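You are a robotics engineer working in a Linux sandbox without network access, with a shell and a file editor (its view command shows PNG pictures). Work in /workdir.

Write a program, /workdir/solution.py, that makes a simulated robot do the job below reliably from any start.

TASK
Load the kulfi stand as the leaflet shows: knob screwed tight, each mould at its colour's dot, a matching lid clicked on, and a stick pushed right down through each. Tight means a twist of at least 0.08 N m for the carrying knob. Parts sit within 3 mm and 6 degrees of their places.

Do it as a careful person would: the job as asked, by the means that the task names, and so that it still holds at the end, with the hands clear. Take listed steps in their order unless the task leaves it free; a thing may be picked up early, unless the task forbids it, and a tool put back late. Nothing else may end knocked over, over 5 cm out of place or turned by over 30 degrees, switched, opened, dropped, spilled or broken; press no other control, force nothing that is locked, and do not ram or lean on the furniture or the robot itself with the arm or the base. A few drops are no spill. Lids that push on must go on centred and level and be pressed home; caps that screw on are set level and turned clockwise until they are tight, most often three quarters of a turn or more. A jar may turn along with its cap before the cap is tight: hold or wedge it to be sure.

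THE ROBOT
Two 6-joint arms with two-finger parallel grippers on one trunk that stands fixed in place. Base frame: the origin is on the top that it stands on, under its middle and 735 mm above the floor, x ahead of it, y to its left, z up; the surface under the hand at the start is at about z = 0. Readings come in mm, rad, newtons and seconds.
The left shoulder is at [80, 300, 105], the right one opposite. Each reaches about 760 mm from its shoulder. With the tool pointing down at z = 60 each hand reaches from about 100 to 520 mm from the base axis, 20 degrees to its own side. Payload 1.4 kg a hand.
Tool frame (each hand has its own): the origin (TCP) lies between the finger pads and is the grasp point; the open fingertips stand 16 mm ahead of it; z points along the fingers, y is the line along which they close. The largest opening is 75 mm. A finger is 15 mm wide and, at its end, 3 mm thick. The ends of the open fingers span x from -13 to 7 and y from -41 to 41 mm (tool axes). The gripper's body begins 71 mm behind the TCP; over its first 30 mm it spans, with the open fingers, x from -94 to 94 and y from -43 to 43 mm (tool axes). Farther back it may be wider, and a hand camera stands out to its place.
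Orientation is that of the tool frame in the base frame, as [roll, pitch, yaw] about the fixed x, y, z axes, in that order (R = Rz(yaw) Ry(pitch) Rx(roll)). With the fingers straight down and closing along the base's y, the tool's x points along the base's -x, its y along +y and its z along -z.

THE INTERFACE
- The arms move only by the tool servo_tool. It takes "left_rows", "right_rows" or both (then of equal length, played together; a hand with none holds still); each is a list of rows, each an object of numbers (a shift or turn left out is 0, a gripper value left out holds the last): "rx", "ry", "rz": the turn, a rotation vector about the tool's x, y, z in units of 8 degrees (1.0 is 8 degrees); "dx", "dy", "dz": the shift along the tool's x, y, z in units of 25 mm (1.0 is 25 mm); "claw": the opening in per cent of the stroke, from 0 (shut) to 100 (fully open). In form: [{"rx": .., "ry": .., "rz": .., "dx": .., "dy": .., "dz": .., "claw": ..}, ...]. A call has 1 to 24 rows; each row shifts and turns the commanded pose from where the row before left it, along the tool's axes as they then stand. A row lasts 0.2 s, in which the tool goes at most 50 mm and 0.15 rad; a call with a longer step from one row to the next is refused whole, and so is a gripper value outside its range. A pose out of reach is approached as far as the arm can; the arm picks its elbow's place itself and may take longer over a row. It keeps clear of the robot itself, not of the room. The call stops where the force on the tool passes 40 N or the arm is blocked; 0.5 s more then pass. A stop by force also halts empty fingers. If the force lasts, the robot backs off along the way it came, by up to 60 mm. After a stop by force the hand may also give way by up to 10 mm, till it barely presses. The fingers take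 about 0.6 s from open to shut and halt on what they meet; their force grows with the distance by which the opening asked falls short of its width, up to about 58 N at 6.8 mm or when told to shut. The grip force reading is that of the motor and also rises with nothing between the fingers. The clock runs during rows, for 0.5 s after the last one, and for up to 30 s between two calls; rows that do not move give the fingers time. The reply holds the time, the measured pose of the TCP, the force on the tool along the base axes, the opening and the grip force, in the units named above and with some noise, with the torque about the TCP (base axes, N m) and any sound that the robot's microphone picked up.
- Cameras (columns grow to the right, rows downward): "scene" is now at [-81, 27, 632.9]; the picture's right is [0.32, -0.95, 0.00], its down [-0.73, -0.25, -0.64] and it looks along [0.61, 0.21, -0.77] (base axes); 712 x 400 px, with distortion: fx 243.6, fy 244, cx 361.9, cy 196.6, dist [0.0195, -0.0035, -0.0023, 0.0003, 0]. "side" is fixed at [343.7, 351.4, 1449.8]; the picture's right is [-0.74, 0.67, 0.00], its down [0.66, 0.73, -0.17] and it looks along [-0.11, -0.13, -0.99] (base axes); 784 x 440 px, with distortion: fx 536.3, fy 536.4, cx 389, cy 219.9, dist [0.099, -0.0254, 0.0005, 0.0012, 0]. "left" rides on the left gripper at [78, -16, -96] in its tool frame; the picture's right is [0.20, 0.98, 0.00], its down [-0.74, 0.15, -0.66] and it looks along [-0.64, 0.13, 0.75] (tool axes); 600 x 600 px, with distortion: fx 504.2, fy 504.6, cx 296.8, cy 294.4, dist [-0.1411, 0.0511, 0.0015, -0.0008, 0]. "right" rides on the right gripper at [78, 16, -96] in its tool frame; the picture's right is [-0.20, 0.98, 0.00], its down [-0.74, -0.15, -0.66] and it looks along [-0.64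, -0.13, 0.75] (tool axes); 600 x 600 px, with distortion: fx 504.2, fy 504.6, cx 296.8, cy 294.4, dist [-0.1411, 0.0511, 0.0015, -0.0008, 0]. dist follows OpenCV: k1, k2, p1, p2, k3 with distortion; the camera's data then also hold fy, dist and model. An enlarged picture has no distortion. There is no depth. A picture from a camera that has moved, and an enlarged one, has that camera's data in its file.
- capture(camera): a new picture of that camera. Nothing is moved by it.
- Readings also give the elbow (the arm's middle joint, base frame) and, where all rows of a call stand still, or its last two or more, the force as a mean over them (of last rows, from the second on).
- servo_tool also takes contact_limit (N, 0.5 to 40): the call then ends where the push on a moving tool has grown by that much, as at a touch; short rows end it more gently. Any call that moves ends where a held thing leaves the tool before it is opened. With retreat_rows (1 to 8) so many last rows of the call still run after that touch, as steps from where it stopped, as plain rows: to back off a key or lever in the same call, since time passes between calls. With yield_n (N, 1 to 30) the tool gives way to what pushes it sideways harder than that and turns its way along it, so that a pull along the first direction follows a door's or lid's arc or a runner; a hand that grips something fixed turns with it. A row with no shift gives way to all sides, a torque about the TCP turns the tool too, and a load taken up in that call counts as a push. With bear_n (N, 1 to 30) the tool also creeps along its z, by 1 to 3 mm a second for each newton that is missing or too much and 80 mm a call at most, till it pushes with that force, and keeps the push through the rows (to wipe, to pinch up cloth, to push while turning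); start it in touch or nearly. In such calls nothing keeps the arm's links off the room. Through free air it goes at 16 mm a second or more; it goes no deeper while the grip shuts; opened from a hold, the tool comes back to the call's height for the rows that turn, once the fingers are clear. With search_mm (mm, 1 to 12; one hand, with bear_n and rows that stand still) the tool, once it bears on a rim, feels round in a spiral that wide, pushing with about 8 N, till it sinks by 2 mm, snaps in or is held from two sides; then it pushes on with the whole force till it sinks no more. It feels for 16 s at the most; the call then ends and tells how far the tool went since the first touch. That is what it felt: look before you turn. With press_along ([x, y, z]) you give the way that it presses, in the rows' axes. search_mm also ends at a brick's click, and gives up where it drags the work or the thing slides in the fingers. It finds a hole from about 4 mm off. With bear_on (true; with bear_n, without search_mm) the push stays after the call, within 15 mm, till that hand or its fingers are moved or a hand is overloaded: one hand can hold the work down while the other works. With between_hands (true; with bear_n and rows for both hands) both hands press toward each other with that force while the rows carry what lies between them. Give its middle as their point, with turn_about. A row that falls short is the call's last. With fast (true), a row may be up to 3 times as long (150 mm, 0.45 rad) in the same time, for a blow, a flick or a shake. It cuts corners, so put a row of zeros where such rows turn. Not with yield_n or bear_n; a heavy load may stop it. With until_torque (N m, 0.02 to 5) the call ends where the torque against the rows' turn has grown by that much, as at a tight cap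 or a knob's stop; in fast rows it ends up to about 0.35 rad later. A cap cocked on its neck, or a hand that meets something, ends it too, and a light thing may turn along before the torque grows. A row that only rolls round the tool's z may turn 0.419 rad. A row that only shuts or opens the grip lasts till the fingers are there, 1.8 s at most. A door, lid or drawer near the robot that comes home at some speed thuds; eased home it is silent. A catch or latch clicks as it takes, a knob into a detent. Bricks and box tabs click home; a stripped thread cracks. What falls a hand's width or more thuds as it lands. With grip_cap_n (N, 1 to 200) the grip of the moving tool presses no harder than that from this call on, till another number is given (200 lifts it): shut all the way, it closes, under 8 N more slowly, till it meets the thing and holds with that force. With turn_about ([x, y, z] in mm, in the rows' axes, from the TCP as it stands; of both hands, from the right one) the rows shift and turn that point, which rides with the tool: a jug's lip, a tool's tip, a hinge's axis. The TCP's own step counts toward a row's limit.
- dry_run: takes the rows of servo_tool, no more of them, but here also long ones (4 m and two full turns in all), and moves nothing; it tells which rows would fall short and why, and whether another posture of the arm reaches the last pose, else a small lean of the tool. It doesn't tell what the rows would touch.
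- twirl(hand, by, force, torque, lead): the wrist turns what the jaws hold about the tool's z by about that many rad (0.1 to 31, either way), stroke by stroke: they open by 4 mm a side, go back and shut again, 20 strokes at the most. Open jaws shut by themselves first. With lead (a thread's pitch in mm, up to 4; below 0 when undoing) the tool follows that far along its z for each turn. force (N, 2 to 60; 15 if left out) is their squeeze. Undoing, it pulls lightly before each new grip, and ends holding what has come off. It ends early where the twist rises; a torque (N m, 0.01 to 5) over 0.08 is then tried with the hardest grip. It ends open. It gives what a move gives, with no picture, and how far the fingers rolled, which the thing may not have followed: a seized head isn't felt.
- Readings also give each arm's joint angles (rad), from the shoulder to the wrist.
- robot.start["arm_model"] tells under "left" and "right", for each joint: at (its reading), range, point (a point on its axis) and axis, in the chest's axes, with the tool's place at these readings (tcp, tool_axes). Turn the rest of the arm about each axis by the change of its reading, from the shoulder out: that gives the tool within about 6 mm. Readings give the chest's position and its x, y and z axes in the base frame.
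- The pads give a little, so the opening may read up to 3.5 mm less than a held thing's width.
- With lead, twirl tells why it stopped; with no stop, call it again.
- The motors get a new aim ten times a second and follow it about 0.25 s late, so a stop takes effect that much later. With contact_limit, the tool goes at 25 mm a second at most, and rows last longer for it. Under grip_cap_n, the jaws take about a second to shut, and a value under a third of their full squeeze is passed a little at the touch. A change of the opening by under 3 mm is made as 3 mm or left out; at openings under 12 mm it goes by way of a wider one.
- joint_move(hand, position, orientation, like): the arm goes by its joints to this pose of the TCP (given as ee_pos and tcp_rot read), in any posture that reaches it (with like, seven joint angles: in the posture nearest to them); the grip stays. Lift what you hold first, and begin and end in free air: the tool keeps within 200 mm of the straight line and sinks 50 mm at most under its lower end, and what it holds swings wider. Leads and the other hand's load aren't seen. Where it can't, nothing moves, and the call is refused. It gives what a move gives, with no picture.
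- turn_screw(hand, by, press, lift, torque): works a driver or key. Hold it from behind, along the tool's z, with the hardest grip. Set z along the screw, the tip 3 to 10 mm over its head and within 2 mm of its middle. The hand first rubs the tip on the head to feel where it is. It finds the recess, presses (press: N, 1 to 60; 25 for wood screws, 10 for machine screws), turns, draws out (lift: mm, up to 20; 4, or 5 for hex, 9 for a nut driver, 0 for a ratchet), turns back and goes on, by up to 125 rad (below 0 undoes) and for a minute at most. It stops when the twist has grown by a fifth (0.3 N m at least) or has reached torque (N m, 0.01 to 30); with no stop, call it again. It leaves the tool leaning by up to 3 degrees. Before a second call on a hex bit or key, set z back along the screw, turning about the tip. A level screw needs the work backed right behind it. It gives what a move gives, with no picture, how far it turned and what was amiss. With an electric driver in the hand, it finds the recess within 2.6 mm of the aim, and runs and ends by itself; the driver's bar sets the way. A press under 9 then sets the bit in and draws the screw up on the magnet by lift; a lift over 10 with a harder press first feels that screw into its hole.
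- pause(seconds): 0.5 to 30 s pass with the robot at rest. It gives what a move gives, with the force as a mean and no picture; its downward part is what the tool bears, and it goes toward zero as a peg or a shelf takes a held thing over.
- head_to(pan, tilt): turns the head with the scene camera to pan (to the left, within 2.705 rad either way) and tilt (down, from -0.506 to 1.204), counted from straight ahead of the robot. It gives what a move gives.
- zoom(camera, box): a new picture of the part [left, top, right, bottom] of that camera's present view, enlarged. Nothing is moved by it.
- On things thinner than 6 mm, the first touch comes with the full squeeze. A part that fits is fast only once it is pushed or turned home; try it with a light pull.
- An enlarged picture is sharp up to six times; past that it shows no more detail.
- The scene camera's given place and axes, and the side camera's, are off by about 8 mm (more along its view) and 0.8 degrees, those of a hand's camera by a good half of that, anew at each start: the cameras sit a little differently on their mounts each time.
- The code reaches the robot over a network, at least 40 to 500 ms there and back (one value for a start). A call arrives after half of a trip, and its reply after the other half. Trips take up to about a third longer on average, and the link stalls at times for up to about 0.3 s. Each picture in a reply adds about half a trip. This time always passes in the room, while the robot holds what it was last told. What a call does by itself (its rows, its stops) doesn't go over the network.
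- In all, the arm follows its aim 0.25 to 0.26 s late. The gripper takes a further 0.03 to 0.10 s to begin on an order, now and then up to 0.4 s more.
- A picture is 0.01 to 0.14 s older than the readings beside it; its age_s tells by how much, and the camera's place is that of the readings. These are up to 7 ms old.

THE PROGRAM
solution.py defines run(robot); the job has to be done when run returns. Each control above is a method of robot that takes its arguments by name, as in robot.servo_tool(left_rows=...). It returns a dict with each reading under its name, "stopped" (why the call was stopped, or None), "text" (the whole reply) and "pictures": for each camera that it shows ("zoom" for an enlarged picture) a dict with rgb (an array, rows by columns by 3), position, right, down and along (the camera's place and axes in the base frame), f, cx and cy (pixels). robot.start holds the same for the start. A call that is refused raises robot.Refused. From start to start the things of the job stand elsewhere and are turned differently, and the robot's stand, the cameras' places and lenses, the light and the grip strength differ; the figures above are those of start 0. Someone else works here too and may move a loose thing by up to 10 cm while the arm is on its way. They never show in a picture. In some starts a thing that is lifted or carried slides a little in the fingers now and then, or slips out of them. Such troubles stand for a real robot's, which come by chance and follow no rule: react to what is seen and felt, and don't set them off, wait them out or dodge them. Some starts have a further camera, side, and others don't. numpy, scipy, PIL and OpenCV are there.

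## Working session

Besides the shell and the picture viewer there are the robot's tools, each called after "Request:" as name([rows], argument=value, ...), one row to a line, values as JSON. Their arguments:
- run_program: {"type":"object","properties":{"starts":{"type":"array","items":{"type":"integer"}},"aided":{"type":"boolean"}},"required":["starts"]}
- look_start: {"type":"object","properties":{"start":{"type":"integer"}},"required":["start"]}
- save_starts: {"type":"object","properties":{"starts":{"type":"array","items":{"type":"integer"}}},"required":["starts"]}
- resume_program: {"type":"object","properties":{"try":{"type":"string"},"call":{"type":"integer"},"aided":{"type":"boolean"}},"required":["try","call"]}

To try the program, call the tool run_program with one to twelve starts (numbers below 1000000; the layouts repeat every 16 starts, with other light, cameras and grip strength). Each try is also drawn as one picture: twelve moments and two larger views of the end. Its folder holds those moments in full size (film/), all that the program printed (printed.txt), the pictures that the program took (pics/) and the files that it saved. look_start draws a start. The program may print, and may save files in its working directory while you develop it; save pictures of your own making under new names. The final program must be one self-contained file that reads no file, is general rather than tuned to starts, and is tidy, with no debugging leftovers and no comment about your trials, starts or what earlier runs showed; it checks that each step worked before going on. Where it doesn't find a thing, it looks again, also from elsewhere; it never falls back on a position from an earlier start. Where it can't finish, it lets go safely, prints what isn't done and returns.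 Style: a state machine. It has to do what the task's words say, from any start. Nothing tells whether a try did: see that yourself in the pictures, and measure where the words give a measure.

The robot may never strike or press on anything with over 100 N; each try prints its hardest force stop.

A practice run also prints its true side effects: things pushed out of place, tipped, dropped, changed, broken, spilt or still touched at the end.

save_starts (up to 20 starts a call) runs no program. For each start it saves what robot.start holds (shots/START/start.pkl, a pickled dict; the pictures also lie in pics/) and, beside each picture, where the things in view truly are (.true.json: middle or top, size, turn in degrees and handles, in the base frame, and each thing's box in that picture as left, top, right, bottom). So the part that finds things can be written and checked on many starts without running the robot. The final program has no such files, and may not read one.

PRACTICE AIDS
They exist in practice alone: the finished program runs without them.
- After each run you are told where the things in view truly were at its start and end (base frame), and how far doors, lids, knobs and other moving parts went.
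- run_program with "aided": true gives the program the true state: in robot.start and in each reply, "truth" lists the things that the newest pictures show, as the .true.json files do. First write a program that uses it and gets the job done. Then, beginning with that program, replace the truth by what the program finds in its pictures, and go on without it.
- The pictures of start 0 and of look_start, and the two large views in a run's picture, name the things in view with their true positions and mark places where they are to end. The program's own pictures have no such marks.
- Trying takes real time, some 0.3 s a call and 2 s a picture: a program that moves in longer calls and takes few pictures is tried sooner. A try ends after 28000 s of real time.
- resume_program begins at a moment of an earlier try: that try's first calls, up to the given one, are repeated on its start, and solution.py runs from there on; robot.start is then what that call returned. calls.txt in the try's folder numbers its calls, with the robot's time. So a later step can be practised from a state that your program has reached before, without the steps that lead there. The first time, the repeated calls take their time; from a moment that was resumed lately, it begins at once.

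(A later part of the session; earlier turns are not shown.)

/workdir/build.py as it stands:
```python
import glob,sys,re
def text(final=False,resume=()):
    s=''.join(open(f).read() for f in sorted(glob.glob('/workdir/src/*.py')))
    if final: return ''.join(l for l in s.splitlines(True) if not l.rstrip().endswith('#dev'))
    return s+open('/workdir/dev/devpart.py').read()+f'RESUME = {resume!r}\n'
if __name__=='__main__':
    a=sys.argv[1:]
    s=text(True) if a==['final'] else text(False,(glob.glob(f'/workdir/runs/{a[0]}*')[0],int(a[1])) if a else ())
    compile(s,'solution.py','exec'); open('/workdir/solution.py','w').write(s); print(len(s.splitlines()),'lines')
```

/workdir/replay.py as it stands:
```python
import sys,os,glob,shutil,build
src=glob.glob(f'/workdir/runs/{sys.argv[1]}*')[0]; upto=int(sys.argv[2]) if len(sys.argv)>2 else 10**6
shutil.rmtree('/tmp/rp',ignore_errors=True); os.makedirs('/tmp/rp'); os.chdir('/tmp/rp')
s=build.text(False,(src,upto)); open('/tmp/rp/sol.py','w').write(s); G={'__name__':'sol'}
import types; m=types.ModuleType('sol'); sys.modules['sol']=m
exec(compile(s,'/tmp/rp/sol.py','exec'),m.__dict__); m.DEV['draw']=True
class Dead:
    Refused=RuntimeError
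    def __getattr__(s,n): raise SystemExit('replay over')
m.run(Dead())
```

```bash
cd /workdir && ls && wc -l src/*.py dev/*.py build.py replay.py
```

```text
build.py
dev
pics
replay.py
runs
shots
solution.py
src
start0
    81 src/a_head.py
    69 src/b_kin.py
   375 src/c_vis.py
   104 src/d_room.py
   262 src/e_arm.py
    68 src/f_cal.py
   120 src/g_look.py
    89 src/z_job.py
    20 dev/base0.py
    13 dev/c1.py
    68 dev/devpart.py
     9 dev/ed.py
    20 dev/g1.py
    19 dev/g2.py
    27 dev/g3.py
    31 dev/g4.py
    31 dev/g5.py
    41 dev/g6.py
    11 dev/g7.py
    46 dev/g8.py
    44 dev/kin0.py
    30 dev/lib.py
    14 dev/mont.py
    15 dev/t1.py
    15 dev/t2.py
    38 dev/t3.py
    41 dev/t4.py
    31 dev/t5.py
    27 dev/t6.py
    28 dev/t7.py
    19 dev/t8.py
    19 dev/t9.py
    56 dev/vis0.py
     9 build.py
    10 replay.py
  1900 total
```

```bash
cd /workdir && cat src/a_head.py src/b_kin.py src/c_vis.py
```

```text
"""Load the kulfi stand: knob, moulds, lids and sticks, in the leaflet's order.

Both arms are first calibrated against the stand with their hand cameras. The left hand
brings moulds and lids to a free spot of the table, and the right hand fits them.
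Every part is measured by fitting its outline to a picture: before it is taken, while it
is held, and after it is let go. Lengths are in mm and angles in rad, in the base frame.
"""
from dataclasses import dataclass

import cv2
import numpy as np
from scipy.optimize import least_squares
from scipy.spatial.transform import Rotation

UP = np.array([0.0, 0.0, 1.0])
DEG = np.pi / 180
FLAVOURS = ["pink", "green", "orange"]
# Hue and its leeway in degrees, and the least saturation.
TINTS = {"pink": (335, 34, 0.09), "green": (112, 42, 0.08), "orange": (29, 21, 0.22),
         "wood": (34, 18, 0.22), "table": (210, 26, 0.1)}

BOARD = 12.0            # top of the two boards
HOLDER = 42.0           # top of the mould rack and of the stick block
DECK = 62.0             # the stand's plate with the dots and rings
POST_TOP = 139.6        # end of the stand's threaded stud
KNOB_SEAT = 128.6       # shoulder that the knob is screwed down on
DOT_CIRCLE = 28.5
RING_CIRCLE = 65.0


class Trouble(Exception):
    """A step did not work; the job goes on after a fresh look."""


# ---------------------------------------------------------------- geometry

def unit(v):
    return v / np.linalg.norm(v, axis=-1, keepdims=True)


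def turn(vector):
    return Rotation.from_rotvec(vector).as_matrix()


def heading(angle):
    """Level unit vectors at these azimuths."""
    return np.stack([np.cos(angle), np.sin(angle), np.zeros_like(angle)], -1)


def lean(axis):
    """The angle between an axis and the vertical."""
    return float(np.arccos(np.clip(axis[2], -1, 1)))


def swing(a, b):
    """The shortest rotation that takes direction a to direction b."""
    normal = np.cross(a, b)
    size = np.linalg.norm(normal)
    if size < 1e-9:
        return np.eye(3) if a @ b > 0 else np.diag([1.0, -1.0, -1.0])
    return turn(normal / size * np.arctan2(size, a @ b))


def tool_frame(azimuth, tilt):
    """Tool axes with a level closing line and fingers that lean by tilt toward the azimuth."""
    azimuth, tilt = np.broadcast_arrays(np.asarray(azimuth, float), np.asarray(tilt, float))
    ahead, sin, cos = heading(azimuth), np.sin(tilt)[..., None], np.cos(tilt)[..., None]
    x, z = -ahead * cos - UP * sin, ahead * sin - UP * cos
    return np.stack([x, np.cross(z, x), z], -1)


def angle_between(a, b):
    """The angle of the rotation between two sets of axes."""
    return np.arccos(np.clip(((a * b).sum((-2, -1)) - 1) / 2, -1, 1))


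def gap(a, b):
    """The level distance between two points."""
    return float(np.hypot(a[0] - b[0], a[1] - b[1]))


# ---------------------------------------------------------------- kinematics

class Chain:
    """The six joints of an arm as turns about z, y, y, y, x and z from a square posture."""

    JOINTS = [0, 1, 3, 4, 5, 6]
    SQUARE = np.array([0, 0, 1, 1, 1, 0]) * np.pi / 2
    AXES = np.eye(3)[[2, 1, 1, 1, 0, 2]]
    TOOL = np.diag([-1.0, 1.0, -1.0])

    def __init__(self, model, chest):
        points = np.array(model["point"])[self.JOINTS] + chest
        axes = unit(np.array(model["axis"])[self.JOINTS])
        tcp = np.array(model["tcp"]) + chest
        for i, change in enumerate(self.SQUARE - np.array(model["at"])[self.JOINTS]):
            rotation = turn(axes[i] * change)
            tcp = rotation @ (tcp - points[i]) + points[i]
            points[i + 1:] = (points[i + 1:] - points[i]) @ rotation.T + points[i]
            axes[i + 1:] = axes[i + 1:] @ rotation.T
        self.signs = np.sign((axes * self.AXES).sum(1))
        limits = self.angles(np.array(model["range"]).T)
        self.low, self.high = limits.min(0), limits.max(0)
        self.base = points[0] * [1, 1, 0]
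        wrist = np.array([points[5, 0], self.base[1], points[4, 2]])
        self.hand = self.TOOL @ (tcp - wrist)
        # The joints in the arm's plane, as complex numbers: outward + 1j * upward.
        plane = [complex(p[0] - self.base[0], p[2]) for p in (*points[1:4], wrist)]
        self.shoulder, self.links = plane[0], np.diff(plane)

    def angles(self, readings):
        return (np.asarray(readings)[..., self.JOINTS] - self.SQUARE) * self.signs

    def forward(self, q):
        """The TCP and tool axes for one posture or an array of postures."""
        q = np.asarray(q)
        frame = np.eye(3)
        for axis, angle in zip((0, 1, 4, 5), (q[..., 0], q[..., 1:4].sum(-1), q[..., 4], q[..., 5])):
            frame = frame @ turn(angle[..., None] * self.AXES[axis])
        frame = frame @ self.TOOL
        return self.joints(q)[..., 3, :] + frame @ self.hand, frame

    def joints(self, q):
        """Shoulder, elbow, the wrist's two joints, and the far end of the wrist's motor."""
        links = np.r_[self.links, 55.0] * np.exp(-1j * np.cumsum(q[..., 1:4], -1)[..., [0, 1, 2, 2]])
        plane = self.shoulder + np.cumsum(np.concatenate([0 * links[..., :1], links], -1), -1)
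        return self.base + heading(q[..., :1]) * plane.real[..., None] + UP * plane.imag[..., None]

    def inverse(self, tcp, frame):
        """The elbow-up posture for each pose; NaN where the arm is too short."""
        wrist = tcp - frame @ self.hand - self.base
        yaw = np.arctan2(wrist[..., 1], wrist[..., 0])
        m = turn(-yaw[..., None] * UP) @ frame @ self.TOOL
        pitch = np.arctan2(m[..., 0, 2], m[..., 2, 2])
        reach = (np.hypot(wrist[..., 0], wrist[..., 1]) + 1j * wrist[..., 2]
                 - self.links[2] * np.exp(-1j * pitch) - self.shoulder)
        upper, fore = np.abs(self.links[:2])
        with np.errstate(invalid="ignore"):
            bend = np.arccos((np.abs(reach) ** 2 - upper ** 2 - fore ** 2) / (2 * upper * fore))
        elbow = bend + np.angle(self.links[1] / self.links[0])
        shoulder = np.angle((self.links[0] + self.links[1] * np.exp(-1j * elbow)) * reach.conj())
        return np.stack([yaw, shoulder, elbow, pitch - shoulder - elbow,
                         np.arcsin(np.clip(-m[..., 1, 2], -1, 1)),
                         np.arctan2(m[..., 1, 0], m[..., 1, 1])], -1)

    def slack(self, q):
        """How far each posture is from the nearest joint limit; negative beyond it."""
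        return np.nan_to_num(np.minimum(q - self.low, self.high - q), nan=-9).min(-1)


# ---------------------------------------------------------------- pictures

def camera_pose(picture):
    axes = np.column_stack([picture["right"], picture["down"], picture["along"]])
    return np.array(picture["position"], float), Rotation.from_matrix(axes).as_matrix()


def sample(image, pixels):
    """The image's values at an array of sub-pixel places; zero outside."""
    flat = np.clip(pixels, -9, 9999).reshape(-1, 2).astype(np.float32)
    grid = np.pad(flat, ((0, -len(flat) % 256 or 256), (0, 0))).reshape(-1, 256, 2)
    values = cv2.remap(image, grid, None, cv2.INTER_LINEAR)
    return values.reshape(grid.size // 2, -1)[:len(flat)].reshape(pixels.shape[:-1] + image.shape[2:])


def edge_field(image, blur):
    """Edge strength over the grain, as a vector at twice the edge normal's angle."""
    image = cv2.GaussianBlur(image, (0, 0), blur)
    gx, gy = cv2.Scharr(image, -1, 1, 0) / 32, cv2.Scharr(image, -1, 0, 1) / 32
    field = np.dstack([(gx * gx - gy * gy).sum(2), (2 * gx * gy).sum(2)])
    size = np.sqrt(np.linalg.norm(field, axis=2, keepdims=True))
    return field / (size + 1e-3) / max(np.median(size), 0.35)


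def doubled(normals):
    x, y = normals[..., 0], normals[..., 1]
    return np.stack([x * x - y * y, 2 * x * y], -1)


FINGER_Z = [-70, -50, -37, -20, 0, 18]
FINGER_BACK, FINGER_FRONT = [-94, -94, -60, -30, -13, -3], [10, 10, 10, 8, 7, 5]
FINGER_THICK = [35, 33, 25, 12, 4.5, 3]


def behind_fingers(points, eye, opening):
    """Which points the fingers hide from eye, all in the tool frame."""
    z = np.arange(-70.0, 21, 3)
    share = (z - eye[2]) / np.maximum(points[..., 2:] - eye[2], 1e-6)
    x = eye[0] + share * (points[..., :1] - eye[0])
    y = np.abs(eye[1] + share * (points[..., 1:2] - eye[1])) - opening / 2
    inside = ((x > np.interp(z, FINGER_Z, FINGER_BACK) - 2) & (x < np.interp(z, FINGER_Z, FINGER_FRONT) + 2)
              & ((y > 0) | (z < -69)) & (y < np.interp(z, FINGER_Z, FINGER_THICK) + 2))
    return (inside & (share < 0.97)).any(-1)


class View:
    """An undistorted picture with its camera's pose, its edges and its colours."""

    def __init__(self, picture, eye, frame, hides=None):
        self.rgb = np.ascontiguousarray(picture["rgb"])
        self.focal, self.centre = picture["f"], np.array([picture["cx"], picture["cy"]])
        self.eye, self.frame, self.hides = eye, frame, hides
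        self.tones = np.sqrt(self.rgb.astype(np.float32) * 255)
        self.edges = edge_field(self.tones, 1.0)
        self.coarse = {}
        smooth = cv2.GaussianBlur(self.rgb, (0, 0), 1.0).astype(np.float32) / 255
        self.hue, self.saturation, self.value = cv2.split(cv2.cvtColor(smooth, cv2.COLOR_RGB2HSV))
        self.masks = {}

    def depth(self, points):
        return np.maximum((points - self.eye) @ self.frame[:, 2], 1.0)

    def project(self, points):
        across = (points - self.eye) @ self.frame[:, :2]
        return across / self.depth(points)[..., None] * self.focal + self.centre

    def covers(self, points, border=3):
        pixels = self.project(points)
        size = np.array(self.rgb.shape[1::-1])
        return ((pixels > border) & (pixels < size - 1 - border)).all(-1)

    def shows(self, points):
        """Which points are in the picture and not behind the fingers."""
        seen = self.covers(points)
        return seen if self.hides is None else seen & ~self.hides(points)

    def normals(self, points, tangents):
        along = self.project(points + 0.05 * tangents) - self.project(points)
        return unit(along[..., ::-1] * [1, -1] + 1e-12)

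    def mask(self, colour):
        """How well each pixel has this colour, from 0 to 1."""
        if colour not in self.masks:
            if colour == "black":
                mask = np.clip((0.42 - self.value) / 0.12, 0, 1) * (self.saturation * self.value < 0.09)
            elif colour == "any":
                mask = np.max([self.mask(name) for name in FLAVOURS], 0)
            else:
                hue, width, palest = TINTS[colour]
                off = np.abs((self.hue - hue + 180) % 360 - 180)
                mask = (np.clip((width - off) / 6, 0, 1) * (self.value > 0.1)
                        * np.clip((self.saturation - palest) / 0.12, 0, 1))
            self.masks[colour] = mask.astype(np.float32)
        return self.masks[colour]

    def paint(self, colour, points):
        return sample(self.mask(colour), self.project(points))

    def rough_edges(self, points, normals, grain):
        """Edge evidence from 0 to 1 for outlines that may be off by about grain mm."""
        level = max(0, int(round(2 * np.log2(grain * self.focal / self.depth(points).mean()))))
        shrink = 2 ** (-level / 2)
        if level not in self.coarse:
            small = cv2.resize(self.tones, None, fx=shrink, fy=shrink, interpolation=cv2.INTER_AREA)
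            field = edge_field(small, 0.8)
            self.coarse[level] = field / (np.linalg.norm(field, axis=2, keepdims=True) + 4)
        field = sample(self.coarse[level], (self.project(points) + 0.5) * shrink - 0.5)
        return (field * doubled(normals)).sum(-1)

    def nearest_edges(self, pixels, normals, reach):
        """For each outline point the offset along its normal to the likeliest edge, and a weight."""
        steps = np.arange(-np.ceil(reach.max()) - 2, np.ceil(reach.max()) + 3)
        field = sample(self.edges, pixels[:, None] + normals[:, None] * steps[:, None])
        strength = (field * doubled(normals)[:, None]).sum(-1)
        before, middle, after = strength[:, :-2], strength[:, 1:-1], strength[:, 2:]
        peak = (middle >= before) & (middle > after) & (middle > 1.5)
        offset = steps[1:-1] + 0.5 * (before - after) / np.minimum(before - 2 * middle + after, -1e-6)
        nearness = np.exp(-0.5 * (offset / reach[:, None]) ** 2) * (np.abs(offset) < 1.5 * reach[:, None])
        merit = np.where(peak, middle / (np.abs(middle) + 6) * nearness, 0)
        best = np.arange(len(pixels)), merit.argmax(1)
        found = merit[best] > 0
        return np.where(found, offset[best], 0), found * np.clip((middle[best] - 1) / 4, 0, 1)


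# ---------------------------------------------------------------- shapes

def circle(radius, height, count, centre=(0, 0, 0)):
    """Points and tangents of a level circle."""
    angles = np.arange(count) * 2 * np.pi / count
    return heading(angles) * radius + UP * height + centre, heading(angles + np.pi / 2)


class Turned:
    """A part that is round about its z axis, given by the corners of its half section.

    rims are the corners that show as edges, sides the slopes that show as silhouettes,
    and skin two circles that have the part's colour.
    """

    spins = (0.0,)

    def __init__(self, name, colour, section, rims, sides, skin):
        self.name, self.colour, self.sides = name, colour, sides
        self.radius, self.height = np.max(section, 0)
        self.middle = UP * self.height / 2
        rings = [circle(r, h, int(np.clip(4 * r, 16, 64))) for r, h in rims]
        points, tangents = (np.vstack(part) for part in zip(*rings))
        self.points = points * self.bulge(points)
        ahead = points + 0.01 * tangents
        self.tangents = unit(ahead * self.bulge(ahead) - self.points)
        self.skin = np.vstack([circle(r, h, 6)[0] for r, h in skin])
        self.hull = np.vstack([circle(r, h, 4 + int(r / 2))[0] for (r0, h0), (r1, h1) in sides
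                               for r, h in np.linspace((r0, h0), (r1, h1), 2 + int((h1 - h0) / 12))])
        solid = np.zeros((int(self.height * 10) + 21, int(self.radius * 10) + 11), np.uint8)
        corners = [(round(r * 10) if r else -9, round(h * 10) + 10) for r, h in section]
        cv2.fillPoly(solid, [np.array(corners, np.int32)], 1)
        self.solid = cv2.erode(solid, np.ones((5, 5), np.uint8))

    def bulge(self, points):
        """The factors by which the real surface lies out from the round one."""
        return 1.0

    def contains(self, points):
        points = points / self.bulge(points)
        row = np.clip(points[..., 2] * 10 + 10.5, 0, self.solid.shape[0] - 1).astype(int)
        column = np.minimum(np.hypot(points[..., 0], points[..., 1]) * 10 + 0.5, self.solid.shape[1] - 1)
        return self.solid[row, column.astype(int)] > 0

    def outline(self, eye):
        """Points and tangents of the rims and silhouettes seen from eye, in the part's frame."""
        points, tangents = [self.points], [self.tangents]
        for (r0, h0), (r1, h1) in self.sides:
            cosine = (r0 + (r1 - r0) / (h1 - h0) * (eye[2] - h0)) / max(np.hypot(eye[0], eye[1]), 1e-6)
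            count = max(4, int((h1 - h0) / 2))
            for sign in (-1, 1) if abs(cosine) < 1 else ():
                out = heading(np.arctan2(eye[1], eye[0]) + sign * np.arccos(cosine))
                start, run = out * r0 + UP * h0, out * (r1 - r0) + UP * (h1 - h0)
                line = start + np.outer((np.arange(count) + 0.5) / count, run)
                points.append(line * self.bulge(line))
                tangents.append(np.tile(unit(run), (count, 1)))
        points, tangents = np.vstack(points), np.vstack(tangents)
        rays = points[:, None] + unit(eye - points)[:, None] * np.geomspace(0.6, 110, 24)[:, None]
        seen = ~self.contains(rays).any(1)
        return points[seen], tangents[seen]


class Lobed(Turned):
    """The knob, whose head has eight lobes."""

    spins = (0.0, 15 * DEG, 30 * DEG)

    def bulge(self, points):
        wave = np.cos(8 * np.arctan2(points[..., 1:2], points[..., :1])) * (points[..., 2:] > 17.5)
        return 1 + wave * [0.049, 0.049, 0]


class StandShape:
    """The stand's deck: six dots and six rings, about the point where the post leaves it."""

    name = "stand"
    middle = np.zeros(3)
    COLOURS = FLAVOURS * 2

    def __init__(self):
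        spokes = heading(np.arange(6) * np.pi / 3)
        self.dots, self.rings = spokes * DOT_CIRCLE, spokes * RING_CIRCLE
        circles = [circle(9.3, 0, 36, dot) for dot in self.dots]
        circles += [circle(r, -0.5, 30, ring) for ring in self.rings for r in (19.0, 25.1)]
        circles += [circle(41.2, 0, 36), circle(92.3, -44.3, 48), circle(1.8, 77.6, 12)]
        self.points, self.tangents = (np.vstack(part) for part in zip(*circles))

    def outline(self, eye):
        return self.points, self.tangents


LID = Turned(
    "lid", "any",
    [(4.15, 11), (22, 11), (22, 0), (24.5, 0), (24.5, 13), (9, 13), (9, 18), (6.6, 18), (4.15, 15.5)],
    rims=[(24.5, 0), (24.5, 13), (9, 13), (9, 18), (6.6, 18), (4.15, 15.5)],
    sides=[((24.5, 0), (24.5, 13))], skin=[(14, 12), (21, 7)])
MOULD = Turned(
    "mould", "any",
    [(0, 0), (12, 0), (20.5, 74.5), (20.5, 90), (19.3, 90), (19.3, 88), (7.1, 88), (4.35, 85.1),
     (4.35, 10), (0, 10)],
    rims=[(12, 0), (20.5, 90), (19.3, 90), (19.2, 88), (7.1, 88), (4.35, 85.1)],
    sides=[((12, 0), (20.5, 74.5)), ((20.5, 74.5), (20.5, 90))], skin=[(16, 84), (12, 60)])
KNOB = Lobed(
    "knob", "black",
    [(0, 0), (8, 0), (8, 18), (14.35, 18), (14.35, 31), (11.45, 34), (0, 34)],
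    rims=[(8, 0), (14.35, 18), (14.35, 31), (11.45, 34)],
    sides=[((8, 0), (8, 17)), ((14.35, 18), (14.35, 31))], skin=[(9, 25), (4, 10)])
STICK = Turned(
    "stick", "wood",
    [(0, 0), (2.2, 0), (3.5, 2.5), (3.5, 112.5), (2.2, 115), (0, 115)],
    rims=[(2.2, 0), (3.5, 2.5), (2.2, 115)],
    sides=[((3.5, 2.5), (3.5, 112.5))], skin=[(1, 92), (1, 110)])
STAND = StandShape()


@dataclass
class Pose:
    """Where a shape is: its origin, its axes, and how much of its outline the picture bore out."""

    origin: np.ndarray
    frame: np.ndarray
    support: float = 0.0

    @property
    def axis(self):
        return self.frame[:, 2]

    def at(self, height):
        return self.origin + self.axis * height

    def raised(self, height):
        return Pose(self.origin + UP * height, self.frame)

    def world(self, points):
        return points @ self.frame.T + self.origin

    def local(self, points):
        return (points - self.origin) @ self.frame


def carried(hold, tcp, frame):
    """The pose of a part that lies at hold in a tool with this pose."""
    return Pose(tcp + frame @ hold.origin, frame @ hold.frame, hold.support)


def upright(origin):
    return Pose(np.array(origin, float), np.eye(3))


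def visible_outline(view, shape, pose, hidden):
    points, tangents = shape.outline(pose.local(view.eye))
    points, tangents = pose.world(points), tangents @ pose.frame.T
    seen = view.shows(points)
    if hidden is not None:
        seen &= ~hidden(points, view.eye)
    return points[seen], tangents[seen]


def fit(views, shape, guess, spread, hidden=None, reaches=(2.5, 1.8, 1.2, 0.8, 0.5, 0.4), start=None):
    """Move a shape from the guess until its outline lies on the edges of the views.

    spread tells how far the guess is trusted: level and upward in mm, and the lean in rad.
    hidden(points, eye) tells which points other things cover.
    """
    trust = np.diag(1 / np.array([spread[0], spread[0], spread[1], spread[2], spread[2], 1.0]) ** 2)
    pose = start or guess
    moved = np.r_[pose.world(shape.middle) - guess.world(shape.middle), np.cross(guess.axis, pose.axis)]
    for reach in reaches:
        pivot, columns = pose.world(shape.middle), []
        for view in views:
            points, tangents = visible_outline(view, shape, pose, hidden)
            if len(points) < 12:
                continue
            pixels, normals = view.project(points), view.normals(points, tangents)
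            scale = view.focal / view.depth(points)
            offsets, weights = view.nearest_edges(pixels, normals, np.maximum(reach * scale, 1.2))
            inward = -(normals * (pixels - view.centre)).sum(1) / view.focal
            slopes = np.column_stack([normals, inward]) @ view.frame.T
            columns.append((np.hstack([slopes, np.cross(points - pivot, slopes)]),
                            offsets / scale, weights, np.maximum(0.3, 1 / scale)))
        if not columns:
            return Pose(guess.origin, guess.frame, 0.0)
        slopes, offsets, weights, tolerance = (np.concatenate(part) for part in zip(*columns))
        step = np.zeros(6)
        for _ in range(4):
            misses = (offsets - slopes @ step) / np.maximum(reach / 2, tolerance / 2)
            weighted = slopes.T * (weights / (1 + misses ** 2) / (2 * tolerance) ** 2)
            step = np.linalg.solve(weighted @ slopes + trust, weighted @ offsets - trust @ moved)
        moved += step
        rotation = turn(step[3:])
        support = np.mean(weights * (np.abs(offsets - slopes @ step) < tolerance))
        pose = Pose(pivot + step[:3] + rotation @ (pose.origin - pivot), rotation @ pose.frame, support)
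    return pose


def best_fit(view, shape, guess, spread, hidden=None):
    """A fit that starts afresh from places near by while it may have caught neighbouring edges."""
    starts = [Pose(guess.origin, guess.frame @ turn(UP * spin)) for spin in shape.spins]
    best = max((fit([view], shape, start, spread, hidden) for start in starts), key=lambda p: p.support)
    outward = best.origin - view.eye
    for nudge in (view.frame[:, 1] * 1.4, outward * 0.04, view.frame[:, 0] * 1.4):
        for origin in (best.origin + nudge, best.origin - nudge):
            if 0.25 < best.support < 0.85:
                other = fit([view], shape, guess, spread, hidden, (1.2, 0.8, 0.6, 0.4), Pose(origin, best.frame))
                best = max(best, other, key=lambda p: p.support)
    return best


def grid_around(centre, radius, step):
    line = np.arange(-np.ceil(radius / step), np.ceil(radius / step) + 1) * step
    x, y = (a.ravel() for a in np.meshgrid(line, line))
    return (np.column_stack([x, y, 0 * x]) + centre)[np.hypot(x, y) <= radius + step / 2]


def scan(view, shape, frame, places, hidden=None):
    """A rough score from 0 to 1 for the shape with these axes and its origin at each place."""
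    scores = np.zeros(len(places))
    skin = shape.skin @ frame.T
    likely = np.flatnonzero(view.paint(shape.colour, places[:, None] + skin[::5]).max(1) > 0.3)
    likely = likely[view.paint(shape.colour, places[likely, None] + skin).mean(1) > 0.4]
    tiles = np.unique((places[likely, :2] - places[:, :2].min(0)) // 40, axis=0, return_inverse=True)[1]
    for tile in np.unique(tiles):
        members = likely[tiles.ravel() == tile]
        middle = Pose(places[members].mean(0), frame)
        points, tangents = visible_outline(view, shape, middle, hidden)
        if len(points) < 30:
            continue
        shifted = points + (places[members] - middle.origin)[:, None]
        evidence = view.rough_edges(shifted, view.normals(points, tangents), 1.2)
        scores[members] = evidence.sum(1) / (len(points) + 20)
    return scores


def find_stand(view, centre, radius):
    """The stand's pose from its coloured dots, or None."""
    places = grid_around(np.array([centre[0], centre[1], DECK]), radius, 4.0)
    best, guess = 0.0, None
    for yaw in np.arange(0, np.pi, 8 * DEG):
        frame = turn(UP * yaw)
        score = np.zeros(len(places))
        for dot, colour in zip(STAND.dots @ frame.T, STAND.COLOURS):
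            score += view.paint(colour, places[:, None] + dot + circle(5, 0, 3)[0]).mean(1)
            score -= view.paint(colour, places[:, None] + dot * [[0.3], [1.6]]).mean(1)
        if score.max() > best:
            best, guess = score.max(), Pose(places[score.argmax()], frame)
    if best < 2.2:
        return None
    pose = fit([view], STAND, guess, (30, 30, 8 * DEG), reaches=(5, 4, 3, 2.5, 2, 1.5, 1, 0.7, 0.5, 0.4))
    return pose if pose.support > 0.4 else None
```

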